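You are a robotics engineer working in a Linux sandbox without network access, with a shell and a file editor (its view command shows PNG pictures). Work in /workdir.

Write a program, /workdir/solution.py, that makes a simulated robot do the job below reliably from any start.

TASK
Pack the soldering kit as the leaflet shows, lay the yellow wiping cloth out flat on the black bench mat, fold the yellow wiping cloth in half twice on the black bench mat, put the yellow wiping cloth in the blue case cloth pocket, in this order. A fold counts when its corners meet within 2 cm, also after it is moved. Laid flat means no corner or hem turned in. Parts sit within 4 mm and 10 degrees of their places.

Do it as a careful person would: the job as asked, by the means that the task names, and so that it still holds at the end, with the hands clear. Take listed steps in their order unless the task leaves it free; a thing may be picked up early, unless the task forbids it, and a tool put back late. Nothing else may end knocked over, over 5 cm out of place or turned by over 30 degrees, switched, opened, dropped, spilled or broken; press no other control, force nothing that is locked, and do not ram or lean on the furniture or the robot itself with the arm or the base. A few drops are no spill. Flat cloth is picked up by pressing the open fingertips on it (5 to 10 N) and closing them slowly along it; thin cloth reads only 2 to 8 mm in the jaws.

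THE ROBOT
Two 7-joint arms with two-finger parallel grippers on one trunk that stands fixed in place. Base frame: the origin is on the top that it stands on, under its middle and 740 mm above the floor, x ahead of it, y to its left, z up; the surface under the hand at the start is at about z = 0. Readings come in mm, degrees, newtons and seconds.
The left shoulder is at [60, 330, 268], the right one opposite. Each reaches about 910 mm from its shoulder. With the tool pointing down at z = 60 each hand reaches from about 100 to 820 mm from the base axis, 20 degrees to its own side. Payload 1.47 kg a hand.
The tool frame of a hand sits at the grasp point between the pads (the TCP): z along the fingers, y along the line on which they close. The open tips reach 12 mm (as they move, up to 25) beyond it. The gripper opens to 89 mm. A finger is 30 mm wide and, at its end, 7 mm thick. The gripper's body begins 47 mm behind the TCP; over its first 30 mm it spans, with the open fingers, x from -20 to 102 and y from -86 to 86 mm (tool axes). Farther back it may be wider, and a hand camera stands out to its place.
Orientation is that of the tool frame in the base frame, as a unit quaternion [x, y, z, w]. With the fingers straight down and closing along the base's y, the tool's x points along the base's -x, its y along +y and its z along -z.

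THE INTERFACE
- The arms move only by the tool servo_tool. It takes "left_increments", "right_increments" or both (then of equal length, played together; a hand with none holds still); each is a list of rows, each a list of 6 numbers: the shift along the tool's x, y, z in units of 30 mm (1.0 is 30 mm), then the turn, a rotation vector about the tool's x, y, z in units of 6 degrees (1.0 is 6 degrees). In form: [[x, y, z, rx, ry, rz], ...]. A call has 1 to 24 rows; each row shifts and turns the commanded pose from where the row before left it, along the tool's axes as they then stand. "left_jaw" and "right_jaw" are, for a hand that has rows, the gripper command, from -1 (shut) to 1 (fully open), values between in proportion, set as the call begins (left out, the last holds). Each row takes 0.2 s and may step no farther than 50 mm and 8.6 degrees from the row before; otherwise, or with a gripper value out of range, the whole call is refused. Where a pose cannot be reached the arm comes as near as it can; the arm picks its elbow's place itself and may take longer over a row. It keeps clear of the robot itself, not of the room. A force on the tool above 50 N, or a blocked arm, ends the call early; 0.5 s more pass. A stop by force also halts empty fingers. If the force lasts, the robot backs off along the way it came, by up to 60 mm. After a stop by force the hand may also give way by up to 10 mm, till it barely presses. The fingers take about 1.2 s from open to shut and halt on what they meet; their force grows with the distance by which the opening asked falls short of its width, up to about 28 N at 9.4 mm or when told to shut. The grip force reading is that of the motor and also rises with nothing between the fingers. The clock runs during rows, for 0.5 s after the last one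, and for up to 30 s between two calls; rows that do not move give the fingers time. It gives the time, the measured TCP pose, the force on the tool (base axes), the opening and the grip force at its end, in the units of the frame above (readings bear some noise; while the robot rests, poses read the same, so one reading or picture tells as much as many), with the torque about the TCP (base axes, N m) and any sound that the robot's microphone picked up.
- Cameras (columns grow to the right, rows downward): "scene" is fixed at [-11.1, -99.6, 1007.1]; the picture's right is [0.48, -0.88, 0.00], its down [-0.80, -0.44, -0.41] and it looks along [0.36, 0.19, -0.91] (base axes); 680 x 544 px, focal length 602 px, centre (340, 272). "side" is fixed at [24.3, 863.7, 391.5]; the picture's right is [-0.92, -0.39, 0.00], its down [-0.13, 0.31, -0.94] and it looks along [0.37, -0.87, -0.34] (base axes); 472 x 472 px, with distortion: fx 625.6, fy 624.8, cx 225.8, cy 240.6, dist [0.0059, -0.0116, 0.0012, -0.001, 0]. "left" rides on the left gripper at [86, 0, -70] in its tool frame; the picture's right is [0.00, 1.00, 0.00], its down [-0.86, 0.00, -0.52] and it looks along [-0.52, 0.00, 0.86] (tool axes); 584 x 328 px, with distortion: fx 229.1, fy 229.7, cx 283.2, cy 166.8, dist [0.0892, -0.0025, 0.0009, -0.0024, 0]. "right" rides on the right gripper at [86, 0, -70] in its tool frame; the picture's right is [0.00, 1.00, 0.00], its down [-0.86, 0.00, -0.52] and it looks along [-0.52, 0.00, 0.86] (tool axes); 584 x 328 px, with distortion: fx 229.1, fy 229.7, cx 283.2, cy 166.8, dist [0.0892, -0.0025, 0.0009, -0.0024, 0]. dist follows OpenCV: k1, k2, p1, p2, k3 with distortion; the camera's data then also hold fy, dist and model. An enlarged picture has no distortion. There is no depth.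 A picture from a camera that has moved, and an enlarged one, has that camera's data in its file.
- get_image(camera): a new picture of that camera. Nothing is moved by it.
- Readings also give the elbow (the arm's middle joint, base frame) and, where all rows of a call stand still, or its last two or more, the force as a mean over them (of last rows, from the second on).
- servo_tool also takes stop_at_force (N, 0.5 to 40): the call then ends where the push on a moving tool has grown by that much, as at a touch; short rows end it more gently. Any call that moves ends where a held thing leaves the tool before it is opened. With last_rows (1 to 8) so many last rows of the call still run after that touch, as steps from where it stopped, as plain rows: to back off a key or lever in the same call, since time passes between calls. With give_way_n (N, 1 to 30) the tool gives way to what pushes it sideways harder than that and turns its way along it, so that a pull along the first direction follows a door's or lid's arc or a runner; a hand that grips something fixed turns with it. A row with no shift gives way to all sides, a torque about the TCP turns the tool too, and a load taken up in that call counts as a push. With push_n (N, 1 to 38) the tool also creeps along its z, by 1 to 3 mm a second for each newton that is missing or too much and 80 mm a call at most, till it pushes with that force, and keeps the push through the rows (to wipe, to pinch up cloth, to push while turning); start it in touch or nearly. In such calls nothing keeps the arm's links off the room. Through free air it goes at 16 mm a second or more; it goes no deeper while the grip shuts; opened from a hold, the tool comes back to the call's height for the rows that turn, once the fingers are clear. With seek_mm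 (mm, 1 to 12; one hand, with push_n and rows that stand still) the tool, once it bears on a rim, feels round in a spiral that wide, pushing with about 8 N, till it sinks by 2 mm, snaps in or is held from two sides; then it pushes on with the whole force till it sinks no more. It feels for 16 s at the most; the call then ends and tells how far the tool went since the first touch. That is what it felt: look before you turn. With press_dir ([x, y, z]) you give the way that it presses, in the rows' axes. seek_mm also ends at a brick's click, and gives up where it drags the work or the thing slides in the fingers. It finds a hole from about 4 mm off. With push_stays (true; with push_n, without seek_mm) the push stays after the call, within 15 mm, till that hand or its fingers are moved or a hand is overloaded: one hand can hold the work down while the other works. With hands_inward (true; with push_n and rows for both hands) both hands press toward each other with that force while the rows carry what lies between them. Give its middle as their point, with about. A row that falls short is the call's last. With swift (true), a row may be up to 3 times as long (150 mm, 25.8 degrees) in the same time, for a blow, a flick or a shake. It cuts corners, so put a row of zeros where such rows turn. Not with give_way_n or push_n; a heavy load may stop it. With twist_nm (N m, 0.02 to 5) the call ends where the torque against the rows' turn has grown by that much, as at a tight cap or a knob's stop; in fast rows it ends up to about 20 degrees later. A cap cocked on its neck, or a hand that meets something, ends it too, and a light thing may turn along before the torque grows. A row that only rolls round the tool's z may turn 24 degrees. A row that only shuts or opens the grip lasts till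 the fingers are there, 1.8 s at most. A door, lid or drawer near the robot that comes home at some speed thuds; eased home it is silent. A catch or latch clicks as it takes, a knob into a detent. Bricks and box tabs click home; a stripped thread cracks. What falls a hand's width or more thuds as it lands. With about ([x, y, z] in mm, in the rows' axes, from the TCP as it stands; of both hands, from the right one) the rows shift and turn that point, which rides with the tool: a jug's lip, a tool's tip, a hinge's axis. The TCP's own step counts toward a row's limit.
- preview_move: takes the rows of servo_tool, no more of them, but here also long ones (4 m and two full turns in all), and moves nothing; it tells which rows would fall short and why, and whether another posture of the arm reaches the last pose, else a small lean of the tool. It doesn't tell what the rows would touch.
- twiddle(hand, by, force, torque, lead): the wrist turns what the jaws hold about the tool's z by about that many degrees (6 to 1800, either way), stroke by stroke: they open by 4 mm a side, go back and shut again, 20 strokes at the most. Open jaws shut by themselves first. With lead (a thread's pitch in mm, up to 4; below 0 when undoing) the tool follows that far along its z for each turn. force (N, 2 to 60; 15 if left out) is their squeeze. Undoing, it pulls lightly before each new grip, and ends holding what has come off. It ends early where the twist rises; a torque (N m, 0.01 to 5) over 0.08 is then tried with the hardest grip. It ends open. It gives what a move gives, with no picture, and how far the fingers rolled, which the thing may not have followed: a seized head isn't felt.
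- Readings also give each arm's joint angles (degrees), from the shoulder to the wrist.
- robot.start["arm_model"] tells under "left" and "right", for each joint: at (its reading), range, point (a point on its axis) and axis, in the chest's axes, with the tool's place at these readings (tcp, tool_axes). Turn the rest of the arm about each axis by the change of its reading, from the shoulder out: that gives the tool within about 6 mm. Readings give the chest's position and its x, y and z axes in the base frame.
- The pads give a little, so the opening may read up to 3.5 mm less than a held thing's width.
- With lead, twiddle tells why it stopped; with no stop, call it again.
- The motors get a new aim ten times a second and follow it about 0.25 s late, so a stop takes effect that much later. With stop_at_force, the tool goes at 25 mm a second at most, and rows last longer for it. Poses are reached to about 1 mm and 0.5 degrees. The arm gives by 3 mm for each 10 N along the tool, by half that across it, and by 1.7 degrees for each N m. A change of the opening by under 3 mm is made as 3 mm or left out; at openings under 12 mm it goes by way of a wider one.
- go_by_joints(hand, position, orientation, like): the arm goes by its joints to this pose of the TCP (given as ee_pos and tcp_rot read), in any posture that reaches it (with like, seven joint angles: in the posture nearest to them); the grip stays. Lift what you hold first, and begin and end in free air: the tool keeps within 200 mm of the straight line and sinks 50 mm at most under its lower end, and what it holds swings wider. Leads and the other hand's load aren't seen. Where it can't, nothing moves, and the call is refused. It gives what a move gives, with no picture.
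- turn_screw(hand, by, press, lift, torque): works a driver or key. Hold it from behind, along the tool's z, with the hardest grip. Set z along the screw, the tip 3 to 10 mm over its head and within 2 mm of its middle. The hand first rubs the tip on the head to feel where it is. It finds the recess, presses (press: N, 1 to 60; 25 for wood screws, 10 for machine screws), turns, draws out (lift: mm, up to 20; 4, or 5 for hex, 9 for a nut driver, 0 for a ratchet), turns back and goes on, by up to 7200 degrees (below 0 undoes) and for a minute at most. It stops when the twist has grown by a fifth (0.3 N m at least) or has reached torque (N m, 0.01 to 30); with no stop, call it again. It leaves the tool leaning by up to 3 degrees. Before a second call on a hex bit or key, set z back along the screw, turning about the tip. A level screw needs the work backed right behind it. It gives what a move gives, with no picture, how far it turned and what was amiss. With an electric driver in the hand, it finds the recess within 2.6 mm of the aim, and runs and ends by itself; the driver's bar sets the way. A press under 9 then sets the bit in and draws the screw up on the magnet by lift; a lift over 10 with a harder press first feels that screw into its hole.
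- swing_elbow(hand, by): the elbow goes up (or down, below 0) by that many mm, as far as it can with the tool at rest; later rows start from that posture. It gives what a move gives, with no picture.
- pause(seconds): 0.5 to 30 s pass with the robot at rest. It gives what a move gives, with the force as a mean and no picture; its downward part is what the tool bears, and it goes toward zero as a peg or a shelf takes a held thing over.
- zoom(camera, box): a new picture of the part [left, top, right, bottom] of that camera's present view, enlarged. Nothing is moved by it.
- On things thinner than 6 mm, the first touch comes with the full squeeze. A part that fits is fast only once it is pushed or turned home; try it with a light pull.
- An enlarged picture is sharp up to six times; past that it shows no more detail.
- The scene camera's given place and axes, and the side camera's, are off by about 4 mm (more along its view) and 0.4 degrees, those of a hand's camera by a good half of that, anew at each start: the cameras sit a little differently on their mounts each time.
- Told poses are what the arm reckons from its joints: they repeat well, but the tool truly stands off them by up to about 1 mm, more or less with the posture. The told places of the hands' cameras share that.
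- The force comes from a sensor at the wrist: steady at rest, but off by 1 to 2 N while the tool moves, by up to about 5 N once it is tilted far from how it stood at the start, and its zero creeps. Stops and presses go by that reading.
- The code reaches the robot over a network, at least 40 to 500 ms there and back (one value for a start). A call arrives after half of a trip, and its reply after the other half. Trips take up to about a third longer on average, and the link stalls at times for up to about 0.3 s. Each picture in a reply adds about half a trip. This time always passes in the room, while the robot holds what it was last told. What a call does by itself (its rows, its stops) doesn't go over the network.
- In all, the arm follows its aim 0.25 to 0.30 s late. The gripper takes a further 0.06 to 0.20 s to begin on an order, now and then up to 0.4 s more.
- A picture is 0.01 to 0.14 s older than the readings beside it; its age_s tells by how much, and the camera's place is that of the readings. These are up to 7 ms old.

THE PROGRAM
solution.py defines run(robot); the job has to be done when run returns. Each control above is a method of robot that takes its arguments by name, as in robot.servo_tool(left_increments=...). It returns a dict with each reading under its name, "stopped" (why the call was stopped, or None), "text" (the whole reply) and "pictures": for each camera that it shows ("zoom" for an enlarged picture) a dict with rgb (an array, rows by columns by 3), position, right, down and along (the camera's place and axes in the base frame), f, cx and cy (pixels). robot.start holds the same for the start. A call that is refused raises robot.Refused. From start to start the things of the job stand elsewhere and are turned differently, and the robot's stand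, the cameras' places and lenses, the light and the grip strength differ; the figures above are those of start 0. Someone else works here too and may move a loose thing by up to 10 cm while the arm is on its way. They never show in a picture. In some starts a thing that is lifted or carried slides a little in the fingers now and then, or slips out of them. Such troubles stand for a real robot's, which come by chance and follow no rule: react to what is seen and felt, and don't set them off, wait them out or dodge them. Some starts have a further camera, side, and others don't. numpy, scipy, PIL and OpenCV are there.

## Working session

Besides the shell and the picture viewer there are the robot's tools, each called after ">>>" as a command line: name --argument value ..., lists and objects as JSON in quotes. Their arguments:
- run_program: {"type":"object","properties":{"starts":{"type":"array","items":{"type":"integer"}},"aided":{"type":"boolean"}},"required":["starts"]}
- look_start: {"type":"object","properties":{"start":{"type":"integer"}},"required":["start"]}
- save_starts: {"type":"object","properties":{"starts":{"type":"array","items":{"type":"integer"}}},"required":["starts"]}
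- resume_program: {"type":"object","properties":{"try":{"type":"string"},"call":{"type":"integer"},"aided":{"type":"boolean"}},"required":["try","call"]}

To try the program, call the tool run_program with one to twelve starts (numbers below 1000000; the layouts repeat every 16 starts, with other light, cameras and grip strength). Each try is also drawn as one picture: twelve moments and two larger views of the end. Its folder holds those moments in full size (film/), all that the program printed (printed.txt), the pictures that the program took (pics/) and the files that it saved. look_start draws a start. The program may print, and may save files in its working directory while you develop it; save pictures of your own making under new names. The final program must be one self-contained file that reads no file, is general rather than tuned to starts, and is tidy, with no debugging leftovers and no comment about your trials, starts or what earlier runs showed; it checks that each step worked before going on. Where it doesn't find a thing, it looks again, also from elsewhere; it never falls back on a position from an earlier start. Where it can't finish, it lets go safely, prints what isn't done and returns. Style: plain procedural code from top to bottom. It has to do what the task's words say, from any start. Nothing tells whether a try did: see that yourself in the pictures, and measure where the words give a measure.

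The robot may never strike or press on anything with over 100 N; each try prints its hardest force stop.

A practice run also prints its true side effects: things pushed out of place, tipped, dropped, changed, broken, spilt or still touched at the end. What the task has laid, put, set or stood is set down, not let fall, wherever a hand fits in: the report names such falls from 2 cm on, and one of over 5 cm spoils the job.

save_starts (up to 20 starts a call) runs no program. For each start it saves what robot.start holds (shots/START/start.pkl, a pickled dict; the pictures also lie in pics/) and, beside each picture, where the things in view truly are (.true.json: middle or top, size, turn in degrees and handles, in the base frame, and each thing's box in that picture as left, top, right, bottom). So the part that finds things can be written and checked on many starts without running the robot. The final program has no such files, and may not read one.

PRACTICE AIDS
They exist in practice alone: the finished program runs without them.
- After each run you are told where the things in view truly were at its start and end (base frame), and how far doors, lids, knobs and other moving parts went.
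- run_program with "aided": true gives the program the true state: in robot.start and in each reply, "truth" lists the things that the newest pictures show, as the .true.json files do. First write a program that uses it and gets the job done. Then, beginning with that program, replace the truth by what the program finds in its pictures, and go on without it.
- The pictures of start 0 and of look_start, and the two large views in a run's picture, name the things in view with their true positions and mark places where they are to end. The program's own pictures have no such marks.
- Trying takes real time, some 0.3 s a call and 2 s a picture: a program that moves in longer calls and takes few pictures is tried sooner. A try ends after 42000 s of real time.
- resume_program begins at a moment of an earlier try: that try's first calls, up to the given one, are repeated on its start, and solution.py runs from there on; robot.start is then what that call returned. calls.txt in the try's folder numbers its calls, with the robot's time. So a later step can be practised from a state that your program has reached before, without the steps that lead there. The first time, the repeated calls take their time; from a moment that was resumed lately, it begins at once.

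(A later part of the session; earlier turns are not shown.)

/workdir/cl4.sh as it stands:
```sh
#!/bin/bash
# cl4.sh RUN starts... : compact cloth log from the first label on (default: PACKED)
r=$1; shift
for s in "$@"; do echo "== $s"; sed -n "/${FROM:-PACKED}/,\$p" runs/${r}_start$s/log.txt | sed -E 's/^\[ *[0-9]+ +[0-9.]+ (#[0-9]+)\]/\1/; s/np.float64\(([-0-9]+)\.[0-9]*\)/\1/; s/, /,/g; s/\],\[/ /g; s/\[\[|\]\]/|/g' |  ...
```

```bash
cd /workdir
for s in 0 14 15 17 19 20 27 38 39 40 5; do ./cl4.sh 035 $s | awk '/FOLDED/{if(!c)print p0; c++} c>=1 || /==/ {print; next} {p0=$0}' | grep -v -e FOLDED -e behind -e DONE| sed -E 's/cloth \|[^|]*\|/cloth/' | cut -c1-110; done; grep -n "def draw_into_pocket" -A22 bak/src_035/g_cloth.py
```

```text
== 0
#369 cloth 0.493 T |95,180,4 106,-148,3 107,-153,4 98,182,15| 0.51
#376   pinched 0 [(8.8,22.7)]
#379   hanging T |94,-104,3 43,-251,174 119,-191,324 86,-196,10| 0.14
#382   back T |94,-105,3 -9,2,3 110,-12,137 105,-151,3| 0.24
#384   held T |94,-105,3 -8,1,3 125,-121,29 105,-151,3| 0.23
#390 cloth 0.210 T |94,-106,3 -8,2,3 123,-119,3 105,-153,3| 0.23
#398   pinched 0 [(6.7,27.9)]
#408 cloth 0.252 T |54,222,47 75,428,23 177,286,5 156,253,10| 0.27
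== 14
#374 cloth 0.505 T |104,186,3 99,-151,3 102,-153,3 102,182,5| 0.53
#381   pinched 0 [(10.8,25.1)]
#384   hanging T |103,-143,3 104,-200,290 96,-210,298 109,-154,10| 0.08
#387   back T |101,-143,3 102,-15,107 96,-24,111 104,-143,5| 0.23
#389   held T |101,-143,3 97,-102,8 114,-124,4 104,-143,5| 0.21
#395 cloth 0.201 T |101,-143,3 102,-103,5 129,-121,3 104,-143,5| 0.22
#405   pinched 1 [(5.2,27.7)]
#415 cloth 0.217 T |118,240,5 160,300,5 165,287,5 132,268,5| 0.23
== 15
#312 cloth 0.495 T |101,185,3 101,-153,3 105,-153,3 103,183,3| 0.52
#319   pinched 0 [(4.0,8.8)]
#322   hanging T |116,-159,3 120,-184,315 128,-189,314 123,-164,9| 0.06
#325   back T |112,-146,7 119,3,129 130,1,129 121,-134,9| 0.28
#327   held T |111,-146,6 122,-119,32 131,-119,23 121,-134,10| 0.25
#333 cloth 0.250 T |111,-146,5 136,-123,3 146,-112,3 122,-134,7| 0.26
#341   pinched 0 [(5.6,20.7)]
#351 cloth 0.250 T |162,264,5 188,292,5 191,296,5 177,277,10| 0.25
== 17
#343 cloth 0.514 T |101,190,3 103,-147,3 104,-152,4 103,181,4| 0.52
#350   pinched 0 [(3.2,28.1)]
#353   hanging T |105,-171,13 115,-197,325 105,-199,328 106,-163,29| 0.07
#356   back T |93,-151,3 114,-13,122 107,-13,126 103,-123,5| 0.27
#358   held T |94,-151,3 129,-122,18 120,-124,24 103,-123,4| 0.27
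#364 cloth 0.270 T |93,-151,3 135,-125,3 130,-128,4 103,-123,4| 0.28
#372   pinched 0 [(8.4,24.0)]
#382 cloth 0.282 T |138,236,11 190,272,5 188,277,7 145,251,6| 0.29
== 19
#382 cloth 0.498 T |101,186,3 101,-152,3 106,-155,3 103,181,3| 0.52
#391   pinched 1 [(3.5,10.1)]
#394   hanging T |132,-177,15 115,-194,321 118,-201,325 132,-163,27| 0.06
#397   back T |130,-149,3 116,-8,121 114,-17,123 114,-123,6| 0.29
#399   held T |130,-149,3 125,-124,19 121,-133,20 114,-123,5| 0.25
#405 cloth 0.253 T |130,-149,3 138,-125,3 133,-136,3 114,-124,3| 0.26
#413   pinched 0 [(3.5,28.5)]
#423 cloth 0.258 T |146,247,6 160,277,7 165,273,5 158,265,11| 0.28
== 20
#383 cloth 0.490 T |99,184,3 101,-152,3 104,-153,3 98,185,4| 0.51
#390   pinched 0 [(3.2,27.9)]
#393   hanging T |105,-179,13 118,-189,326 117,-195,328 109,-170,26| 0.07
#396   back T |107,-155,3 118,-3,126 115,-9,126 107,-131,3| 0.27
#398   held T |108,-156,3 128,-120,24 123,-127,25 107,-131,3| 0.25
#404 cloth 0.239 T |107,-156,3 133,-122,3 126,-128,3 107,-131,3| 0.25
#412   pinched 0 [(3.5,27.7)]
#422 cloth 0.262 T |151,254,6 175,291,5 178,285,5 139,261,5| 0.28
== 27
#320 cloth 0.496 T |103,186,3 103,-152,3 106,-154,3 102,182,5| 0.51
#327   pinched 0 [(3.6,28.3)]
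#330   hanging T |110,-177,15 120,-188,322 120,-189,336 108,-165,25| 0.06
#333   back T |89,-150,4 121,-3,122 125,1,133 100,-106,5| 0.26
#335   held T |90,-150,5 127,-122,20 124,-121,24 100,-106,7| 0.26
#341 cloth 0.250 T |90,-150,4 128,-124,3 131,-120,3 100,-106,6| 0.27
#351   pinched 1 [(7.2,27.8)]
#361 cloth 0.257 T |156,260,7 198,287,7 193,286,7 164,278,6| 0.27
== 38
#379 cloth 0.502 T |104,191,3 98,-147,3 102,-148,3 104,188,5| 0.52
#388   pinched 1 [(3.6,21.1)]
#391   hanging T |130,-171,3 119,-189,311 127,-182,321 131,-154,13| 0.07
#394   back T |136,-150,3 120,-1,123 130,17,127 122,-119,3| 0.26
#396   held T |136,-150,3 122,-127,22 134,-104,24 122,-119,3| 0.23
#402 cloth 0.225 T |136,-150,3 127,-131,6 136,-112,8 122,-119,3| 0.23
#410   pinched 0 [(8.4,26.5)]
#420 cloth 0.227 T |173,257,7 168,282,7 173,300,7 110,279,5| 0.24
== 39
#415 cloth 0.497 T |101,181,3 103,-141,3 103,-147,5 99,188,19| 0.52
#422   pinched 0 [(5.3,17.2)]
#430 cloth 0.489 T |101,181,3 98,-148,3 93,-159,3 102,176,16| 0.5
#437   pinched 0 [(4.0,14.3)]
#440   hanging T |82,-159,3 120,-197,303 115,-200,308 92,-166,12| 0.07
#443   back T |78,-153,3 118,-10,123 114,-12,129 75,-140,3| 0.23
#445   held T |78,-154,3 131,-125,22 127,-127,28 75,-141,3| 0.24
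#451 cloth 0.237 T |77,-154,4 140,-127,4 143,-131,4 75,-141,3| 0.26
#459   pinched 0 [(4.3,17.2)]
#469 cloth 0.229 T |125,253,5 182,283,5 185,283,5 123,269,5| 0.25
== 40
#338 cloth 0.490 T |100,181,3 102,-144,3 104,-150,3 99,185,18| 0.51
#345   pinched 0 [(3.2,27.4)]
#348   hanging T |133,-170,4 117,-193,317 108,-200,318 138,-152,16| 0.07
#351   back T |138,-152,5 117,-9,130 108,-16,131 148,-128,14| 0.31
#353   held T |138,-152,5 129,-123,25 118,-132,30 148,-128,14| 0.28
#359 cloth 0.255 T |138,-152,5 137,-127,6 127,-139,8 148,-128,13| 0.28
#369   pinched 1 [(3.7,27.9)]
#379 cloth 0.246 T |146,242,9 151,272,7 152,269,8 158,263,15| 0.29
== 5
#359 cloth 0.493 T |93,176,10 101,-149,3 106,-152,3 96,180,27| 0.51
#368   pinched 1 [(3.2,17.4)]
#371   hanging T |124,-179,3 118,-191,317 117,-198,319 129,-165,13| 0.06
#374   back T |96,-152,3 118,-2,128 118,-9,133 118,-115,8| 0.28
#376   held T |96,-153,3 128,-119,28 121,-127,28 118,-115,8| 0.29
#382 cloth 0.275 T |96,-153,3 139,-116,3 134,-129,4 119,-115,3| 0.29
#390   pinched 0 [(7.2,23.5)]
#400 cloth 0.267 T |156,253,5 189,295,5 185,277,5 176,268,9| 0.28
332:def draw_into_pocket(job, rim, width):
333-    """Takes the folded cloth by its last fold and draws it low over the case's wall into the pocket."""
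334-    place, inward = middle_of(rim, NEAR_LEFT, FAR_LEFT)
335-    pocket = pocket_frame(job)
336-
337-    def at(x, y, height, opened=0):
338-        return {'left': tips_at(job, 'left', apply(pocket, (x, y, 0))[:2], height, 180 + heading(pocket), opened)}
339-    x, y, _ = apply(np.linalg.inv(pocket), np.r_[place, 0])
340-    if (pinch_hems(job, {'left': (place, inward)}, {'left': 180}, 4, width)
341-            and sweep(job, [(4, at(x + 5, y - 20, 57)), (8, at(-12, -150, 72)), (6, at(-4, -70, 72)), (7, at(0, 20, 62)),
342-                            (5, at(0, 62, 24))])):
343-        release(job, at(0, 66, 24, 50), 50)
344-    else:
345-        let_cloth_go(job, ['left'])
346-
347-
348-def stow(job, rim):
349-    for width in (48, 55, 45):
350-        draw_into_pocket(job, rim, width)
351-        rim = look_at_cloth(job)
352-        local = apply(np.linalg.inv(pocket_frame(job)), np.c_[rim, np.zeros(len(rim))])
353-        if (np.abs(local[:, :2]) < [np.ptp(POCKET_X) / 2 + 8, CASE_HALF[1] + 4]).all():
354-            return
```

```bash
cd /workdir; cat > st.sh <<'X'
#!/bin/bash
# st.sh RUN : unplanned stops
for f in runs/$1_start*/spy.txt; do python3 - $f <<'E'
import sys,re
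for l in open(sys.argv[1]):
    if 'stopped' in l and 'stop_at_force' not in l and 'left the tool' not in l:
        h='left' if 'left hand' in l else 'right'
        print(sys.argv[1][5:-8], l.split()[0], re.search(r'\{.*?\}',l).group(0), re.findall(r'stopped[^(]*\([^(;]*',l), re.findall(h+r'_(?:ee_pos|opening): ([^|]*)',l))
E
done | cut -c1-300
X
chmod +x st.sh; ./st.sh 038; grep -v -e "  case" -e "in hand" -e seated -e lowered -e "before grip" -e gripped runs/038_start88/log.txt | cut -c1-210 | tail -42
```

```text
038_start102 #341 {'right_increments': 3, 'push_n': 8, 'right_jaw': -1.0} ['stopped in row 3 (right hand): the force on the tool passed its limit at 50 N '] ['[364.0, -142.7, 28.0] ', '22.8 ']
038_start115 #387 {'left_increments': 4, 'push_n': 5} ['stopped in row 4 (left hand): the force on the tool passed its limit at 50 N '] ['[210.7, -51.8, 28.8] ', '0.0 ']
038_start115 #388 {'left_increments': 10, 'push_n': 5} ['stopped in row 3 (left hand): the force on the tool passed its limit at 50 N '] ['[210.2, -54.2, 28.3] ', '0.0 ']
038_start119 #428 {'left_increments': 3, 'right_increments': 3, 'push_n': 7, 'left_jaw': -1.0, 'right_jaw': -1.0} ['stopped in row 1 (left hand): the force on the tool passed its limit at 50 N '] ['[309.8, 150.2, 28.1] ', '2.7 ']
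038_start121 #394 {'right_increments': 3, 'push_n': 8, 'right_jaw': -1.0} ['stopped in row 3 (right hand): the force on the tool passed its limit at 50 N '] ['[354.5, -155.9, 27.7] ', '10.8 ']
[2640 738.9 #518]    cannot right [[194, 375, 70, -90, 0, 0], [194, 375, 42, -90, 0, 0]] right hand would fall short: row 7, 8, 9 (row 7: the arm would meet the robot's body; short by 147.0 mm and 31.0 degrees;
[2642 738.9 #519]    cannot right [[150, 169, 97, -44, 0, 0], [150, 169, 37, -44, 0, 0]] right hand would fall short: row 4, 5 (row 4: the arm would meet the other arm; short by 119.0 mm and 0.0 degrees; anothe
[2644 738.9 #520]    cannot right [[150, 169, 97, -44, 0, 0], [150, 169, 37, -44, 0, 0]] right hand would fall short: row 4, 5 (row 4: the arm would meet the other arm; short by 119.0 mm and 0.0 degrees; anothe
[2647 738.9 #521]    cannot right [[150, 169, 97, -44, 0, 0], [150, 169, 37, -44, 0, 0]] right hand would fall short: row 4, 5 (row 4: the arm would meet the other arm; short by 119.0 mm and 0.0 degrees; anothe
[2652 738.9 #523]    cannot right [[189, 375, 69, -180, 25, 0], [189, 375, 41, -180, 25, 0]] right hand would fall short: row 6, 7, 8, 9 (row 6: the arm would meet the robot's body; short by 6.0 mm and 4.0 degr
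[2654 738.9 #524]    cannot right [[200, 375, 69, 0, 24, 0], [200, 375, 41, 0, 24, 0]] right hand would fall short: row 6, 7, 8 (row 6: the arm would meet the other arm; short by 97.0 mm and 20.0 degrees; no cl
[2657 738.9 #526]    cannot right [[195, 380, 72, -90, -20, 0], [195, 380, 44, -90, -20, 0]] right hand would fall short: row 7, 8, 9 (row 7: the arm would meet the robot's body; short by 160.0 mm and 34.0 degr
[2663 738.9 #528]    cannot right [[194, 375, 67, 0, 0, 0], [194, 375, 39, 0, 0, 0]] right hand would fall short: row 10, 11, 12, 13, 14 (row 10: the arm would meet the robot's body; short by 39.0 mm and 41.0 d
[2666 738.9 #529]    cannot right [[194, 375, 67, -180, 0, 0], [194, 375, 39, -180, 0, 0]] right hand would fall short: row 9, 10, 11 (row 9: the arm would meet the other arm; short by 98.0 mm and 21.0 degrees;
[2668 738.9 #530] olive box right 34.0 [ 150.1  169.3   37.6 -224.9    0.     0. ] [ 195.   375.4   39.6 -180.1    0.     0. ] [92, 92, 92, 68]
[2783 780.9 #556] LOST olive box 55.8 [ 196.2  375.4   67.4 -180.6   -0.2    0.1]
[2784 780.9 #557]    cannot right [[151, 168, 91, -224, 0, 0], [151, 168, 63, -224, 0, 0]] right hand would fall short: row 2, 3 (row 2: the arm would meet the other arm; short by 165.0 mm and 34.0 degrees; ano
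[2855 806.6 #569]   rewinding right [-87.7, 91.9, 152.1, 103.0, -69.5, 150.4, -123.6]
[2875 811.7 #574]    cannot right [[194, 370, 72, -90, 20, 0], [194, 370, 44, -90, 20, 0]] right hand would fall short: row 7, 8, 9 (row 7: the arm would meet the robot's body; short by 123.0 mm and 26.0 degree
[2878 811.7 #576]    cannot right [[194, 375, 70, -90, 0, 0], [194, 375, 42, -90, 0, 0]] right hand would fall short: row 7, 8, 9 (row 7: the arm would meet the robot's body; short by 148.0 mm and 32.0 degrees;
[2880 811.7 #577]    cannot right [[149, 170, 97, -44, 0, 0], [149, 170, 37, -44, 0, 0]] right hand would fall short: row 4, 5 (row 4: the arm would meet the other arm; short by 123.0 mm and 0.0 degrees; anothe
[2882 811.7 #578]    cannot right [[149, 170, 97, -44, 0, 0], [149, 170, 37, -44, 0, 0]] right hand would fall short: row 4, 5 (row 4: the arm would meet the other arm; short by 123.0 mm and 0.0 degrees; anothe
[2885 811.7 #579]    cannot right [[149, 170, 97, -44, 0, 0], [149, 170, 37, -44, 0, 0]] right hand would fall short: row 4, 5 (row 4: the arm would meet the other arm; short by 123.0 mm and 0.0 degrees; anothe
[2888 811.7 #581]    cannot right [[189, 375, 69, -180, 25, 0], [189, 375, 41, -180, 25, 0]] right hand would fall short: row 6, 7, 8, 9 (row 6: the arm would meet the robot's body; short by 9.0 mm and 6.0 degr
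[2891 811.7 #582]    cannot right [[200, 375, 69, 0, 24, 0], [200, 375, 41, 0, 24, 0]] right hand would fall short: row 6, 7, 8 (row 6: the arm would meet the other arm; short by 107.0 mm and 22.0 degrees; no c
[2894 811.7 #584]    cannot right [[195, 380, 72, -90, -20, 0], [195, 380, 44, -90, -20, 0]] right hand would fall short: row 7, 8, 9 (row 7: the arm would meet the robot's body; short by 164.0 mm and 35.0 degr
[2899 811.7 #586]    cannot right [[194, 375, 67, 0, 0, 0], [194, 375, 39, 0, 0, 0]] right hand would fall short: row 10, 11, 12, 13, 14 (row 10: the arm would meet the robot's body; short by 41.0 mm and 44.0 d
[2902 811.7 #587]    cannot right [[194, 375, 67, -180, 0, 0], [194, 375, 39, -180, 0, 0]] right hand would fall short: row 9, 10, 11 (row 9: the arm would meet the other arm; short by 108.0 mm and 23.0 degrees
[2904 811.7 #588] olive box right 37.0 [ 149.1  170.9   37.6 -224.7    0.     0. ] [ 195.   375.4   39.6 -180.1    0.     0. ] [92, 92, 92, 68]
[3023 853.4 #614] LOST olive box 55.1 [ 196.8  374.9   66.9 -181.1   -0.2   -0.3]
[3024 853.4 #615]    cannot right [[150, 168, 90, -224, 0, 0], [150, 168, 63, -224, 0, 0]] right hand would fall short: row 2, 3 (row 2: the arm would meet the other arm; short by 172.0 mm and 35.0 degrees; ano
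[3129 881.1 #627]   rewinding right [-88.7, 90.7, 151.3, 102.7, -69.3, 149.2, -124.6]
[3157 886.0 #632]    cannot right [[194, 370, 72, -90, 20, 0], [194, 370, 44, -90, 20, 0]] right hand would fall short: row 7, 8, 9 (row 7: the arm would meet the robot's body; short by 122.0 mm and 26.0 degree
[3162 886.0 #634]    cannot right [[194, 375, 70, -90, 0, 0], [194, 375, 42, -90, 0, 0]] right hand would fall short: row 7, 8, 9 (row 7: the arm would meet the robot's body; short by 146.0 mm and 30.0 degrees;
[3165 886.0 #635]    cannot right [[148, 170, 97, -44, 0, 0], [148, 170, 37, -44, 0, 0]] right hand would fall short: row 4, 5 (row 4: the arm would meet the other arm; short by 125.0 mm and 0.0 degrees; anothe
[3167 886.0 #636]    cannot right [[148, 170, 97, -44, 0, 0], [148, 170, 37, -44, 0, 0]] right hand would fall short: row 4, 5 (row 4: the arm would meet the other arm; short by 125.0 mm and 0.0 degrees; anothe
[3170 886.0 #637]    cannot right [[148, 170, 97, -44, 0, 0], [148, 170, 37, -44, 0, 0]] right hand would fall short: row 4, 5 (row 4: the arm would meet the other arm; short by 125.0 mm and 0.0 degrees; anothe
[3176 886.0 #639]    cannot right [[189, 375, 69, -180, 25, 0], [189, 375, 41, -180, 25, 0]] right hand would fall short: row 6, 7, 8, 9 (row 6: the arm would meet the robot's body; short by 5.0 mm and 4.0 degr
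[3179 886.0 #640]    cannot right [[200, 375, 69, 0, 24, 0], [200, 375, 41, 0, 24, 0]] right hand would fall short: row 6, 7, 8 (row 6: the arm would meet the other arm; short by 95.0 mm and 20.0 degrees; no cl
[3184 886.0 #642]    cannot right [[195, 380, 72, -90, -20, 0], [195, 380, 44, -90, -20, 0]] right hand would fall short: row 7, 8, 9 (row 7: the arm would meet the robot's body; short by 162.0 mm and 34.0 degr
[3191 886.0 #644]    cannot right [[194, 375, 67, 0, 0, 0], [194, 375, 39, 0, 0, 0]] right hand would fall short: row 10, 11, 12, 13, 14 (row 10: the arm would meet the robot's body; short by 39.0 mm and 41.0 d
[3195 886.0 #645]    cannot right [[194, 375, 67, -180, 0, 0], [194, 375, 39, -180, 0, 0]] right hand would fall short: row 9, 10, 11 (row 9: the arm would meet the other arm; short by 96.0 mm and 20.0 degrees;
[3199 886.0 #646] olive box right 40.0 [ 148.1  170.8   37.6 -224.1    0.     0. ] [ 195.   375.4   39.6 -180.1    0.     0. ] [92, 92, 92, 68]
[3354 928.1 #672] LOST olive box 55.8 [ 195.9  374.7   68.7 -180.8   -0.    -0.5]
[3357 928.1 #673]    cannot right [[148, 169, 92, -223, 0, 0], [148, 169, 63, -223, 0, 0]] right hand would fall short: row 2, 3 (row 2: the arm would meet the other arm; short by 172.0 mm and 35.0 degrees; ano
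[3476 955.0 #685]   rewinding right [-88.4, 91.0, 151.4, 102.8, -69.3, 149.4, -124.2]
[3499 960.0 #688] NOT DONE the olive box is not packed
```

```bash
cd /workdir; grep -n "olive box" runs/038_start88/log.txt | head -3 | cut -c1-200; awk '/olive box/{c++} c==0{a[NR%22]=$0} c>=1&&n++<12{print} c==1&&!d++{for(i=NR-21;i<NR;i++)print a[i%22]}' runs/038_start88/log.txt | cut -c1-190 | tail -34; for r in 035_start40 037_start24; do grep "olive box\|abrasive" runs/$r/log.txt | cut -c1-170; done
```

```text
64:[1140 332.1 #202] olive box left 5.5 [155.4 173.1  42.2  42.3  20.    0. ] [195.  380.7  44.2  89.9  20.    0. ] [120, 120, 120, 72]
75:[1245 356.8 #230] olive box right 19.1 [ 151.4  169.9   37.6 -228.5    0.     0. ] [ 195.   375.4   39.6 -180.1    0.     0. ] [92, 92, 92, 68]
84:[1392 396.7 #256] LOST olive box 55.8 [ 195.5  375.4   67.5 -180.7   -0.1   -0.2]
[1140 332.1 #202] olive box left 5.5 [155.4 173.1  42.2  42.3  20.    0. ] [195.  380.7  44.2  89.9  20.    0. ] [120, 120, 120, 72]
[ 920 266.9 #148]   seated 0.8 [ 0.   0.3 19.8] 0.876793
[ 925 266.9 #150]    cannot left [[252, 426, 73, 14, 0, 0], [252, 426, 45, 14, 0, 0]] left hand would fall short: row 7, 8, 9 (row 7: the arm would meet the robot's body; short by 143.0 mm a
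[ 926 266.9 #151] solder reel left 0.6 [410.  128.8  43.1  15.    0.    0. ] [252.  426.1  45.1  14.9   0.    0. ] [181, 181, 73]
[ 963 280.9 #159]   before grip False 0.84 [-0.2 -0.2  0. ]
[ 971 283.0 #161]   gripped 0.85 [-0.1  1.   0. ] 45.9
[1001 291.2 #165]   in hand 0.7676162 [0.5 0.  0. ] 0.7676162 [0.5 0.  0. ]
[1003 291.2 #166]   case 0.99 [ 0.1  0.1 -0.3]
[1019 296.3 #169]   lowered (0, 0) False [-0.5 -0.5  0.4  0.1 -0.2  0.2]
[1030 299.3 #172]   seated 0.6 [-0.5 -0.1 20. ] 0.7195894
[1036 299.3 #174]    cannot left [[252, 500, 69, 14, 0, 0], [252, 500, 41, 14, 0, 0]] left hand would fall short: row 7, 8, 9 (row 7: the arm would meet the robot's body; short by 218.0 mm a
[1037 299.3 #175] flux tin left 1.2 [438.   27.1  39.3  15.    0.    0. ] [252.2 500.   41.3  14.9   0.    0. ] [177, 177, 69]
[1067 313.5 #183]   before grip False 0.88 [-0.3  0.1  0. ]
[1074 315.6 #185]   gripped 0.68 [0.2 1.2 0. ] 50.7
[1102 324.8 #189]   in hand 0.74238545 [ 0.  0. -1.] 0.74238545 [ 0.  0. -1.]
[1104 324.8 #190]   case 0.97 [0.1 0.5 0.8]
[1121 329.7 #193]   lowered (0, 0) False [-0.1  0.3  0.1  0.2  0.   0.3]
[1130 332.1 #196]   seated 0.94 [ 0.1  0.8 20. ] 1.0
[1132 332.1 #197]    cannot left [[151, 169, 100, 42, 0, 0], [151, 169, 40, 42, 0, 0]] left hand would fall short: row 5 (row 5: the arm would meet the robot's body; short by 10.0 mm and 0.0
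[1133 332.1 #198]    cannot left [[151, 169, 100, 42, 0, 0], [151, 169, 40, 42, 0, 0]] left hand would fall short: row 5 (row 5: the arm would meet the robot's body; short by 10.0 mm and 0.0
[1135 332.1 #199]    cannot left [[151, 169, 100, 42, 0, 0], [151, 169, 40, 42, 0, 0]] left hand would fall short: row 5 (row 5: the arm would meet the robot's body; short by 10.0 mm and 0.0
[1138 332.1 #201]    cannot left [[195, 380, 72, 89, 19, 0], [195, 380, 44, 89, 19, 0]] left hand would fall short: row 8, 9, 10 (row 8: the arm would meet the robot's body; short by 82.0 mm
[1172 345.0 #211]   before grip False 0.97 [0.2 0.1 0. ]
[1185 349.6 #214]   not picked None 45.9
[1212 356.8 #219]    cannot right [[194, 370, 72, -90, 20, 0], [194, 370, 44, -90, 20, 0]] right hand would fall short: row 7, 8, 9 (row 7: the arm would meet the robot's body; short by 110.
[1217 356.8 #221]    cannot right [[194, 375, 70, -90, 0, 0], [194, 375, 42, -90, 0, 0]] right hand would fall short: row 7, 8, 9 (row 7: the arm would meet the robot's body; short by 128.0 
[1219 356.8 #222]    cannot right [[151, 169, 97, -48, 0, 0], [151, 169, 37, -48, 0, 0]] right hand would fall short: row 4, 5 (row 4: the arm would meet the other arm; short by 125.0 mm and
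[1222 356.8 #223]    cannot right [[151, 169, 97, -48, 0, 0], [151, 169, 37, -48, 0, 0]] right hand would fall short: row 4, 5 (row 4: the arm would meet the other arm; short by 123.0 mm and
[1225 356.8 #224]    cannot right [[151, 169, 97, -48, 0, 0], [151, 169, 37, -48, 0, 0]] right hand would fall short: row 4, 5 (row 4: the arm would meet the other arm; short by 125.0 mm and
[1231 356.8 #226]    cannot right [[189, 375, 69, -180, 25, 0], [189, 375, 41, -180, 25, 0]] right hand would fall short: row 7, 8, 9 (row 7: the arm would meet the robot's body; short by 10
[1239 356.8 #228]    cannot right [[194, 375, 67, 0, 0, 0], [194, 375, 39, 0, 0, 0]] right hand would fall short: row 10, 11, 12, 13, 14 (row 10: the arm would meet the robot's body; short b
[1242 356.8 #229]    cannot right [[194, 375, 67, -180, 0, 0], [194, 375, 39, -180, 0, 0]] right hand would fall short: row 9, 10, 11 (row 9: the arm would meet the other arm; short by 108.0
[1245 356.8 #230] olive box right 19.1 [ 151.4  169.9   37.6 -228.5    0.     0. ] [ 195.   375.4   39.6 -180.1    0.     0. ] [92, 92, 92, 68]
[ 884 292.4 #197] olive box left 5.4 [158.5 173.1  42.2  42.8  20.    0. ] [197.4 382.1  44.2  89.9  20.    0. ] [96, 96, 96, 72]
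[ 970 317.6 #222] abrasive block left 5.4 [185.8  56.1  39.6  12.2   0.    0. ] [197.5 479.6  41.6  89.9   0.    0. ] [118, 118, 118, 70]
[1053 351.5 #239] olive box left 5.4 [154.9 172.2  42.2  42.   20.    0. ] [195.2 380.   44.2  89.8  20.    0. ] [120, 120, 120, 72]
[1127 371.9 #267] olive box right 19.0 [ 152.2  168.5   37.6 -228.6    0.     0. ] [ 195.2  374.7   39.6 -180.2    0.     0. ] [92, 92, 92, 68]
[1257 417.6 #304] LOST olive box 55.6 [ 197.6  373.9   68.7 -179.7    0.5    0.2]
[1377 445.4 #334] olive box right 22.0 [ 152.1  170.    37.6 -227.1    0.     0. ] [ 195.2  374.7   39.6 -180.2    0.     0. ] [92, 92, 92, 68]
[1497 478.9 #360] LOST olive box 55.6 [ 196.3  374.5   67.7 -180.2   -0.1    0.1]
[1649 506.8 #401] olive box left 8.9 [148.2 166.7  42.2 223.6  20.    0. ] [195.2 380.   44.2  89.8  20.    0. ] [108, 108, 108, 72]
[1784 548.6 #428] abrasive block left 5.4 [183.8  54.8  39.6  12.    0.    0. ] [195.5 477.5  41.6  89.8   0.    0. ] [118, 118, 118, 70]
```

```bash
cd /workdir; ls; wc src/*
```

```text
bak
build.sh
cl.sh
cl2.sh
cl3.sh
cl4.sh
col.py
dev.py
dry.py
e0.py
e1.py
e10.py
e11.py
e12.py
e13.py
e14.py
e1c.py
e2.py
e3.py
e4.py
e5.py
e6.py
e7.py
e8.py
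e9z.py
ed.py
ex.sh
exp.py
fitcase.py
h14.py
lib0.py
mock.py
mont.py
pics
plan.py
qc.py
res.sh
rr.py
runs
shots
solution.py
sp.py
spc.sh
src
st.sh
start0
t1.py
t10.py
t11.py
t2.py
t20.py
t21.py
t22.py
t23.py
t24.py
t25.py
t26.py
t27.py
t28.py
t3.py
t30.py
t31.py
t32.py
t33.py
t34.py
t35.py
t36.py
t4.py
t40.py
t41.py
t42.py
t43.py
t44.py
t45.py
t5.py
t6.py
t7.py
t8.py
t9.py
truth.py
v
vis0.py
  145   651  5107 src/a_head.py
  230  1349 10746 src/b_vision.py
  172  1063  8443 src/c_find.py
  272  1465 11358 src/d_motion.py
  152   926  7386 src/e_look.py
  358  2131 16815 src/f_pack.py
  392  2461 18538 src/g_cloth.py
   39   151  1536 src/y_run.py
   44   225  2092 src/z_dev.py
 1804 10422 82021 total
```

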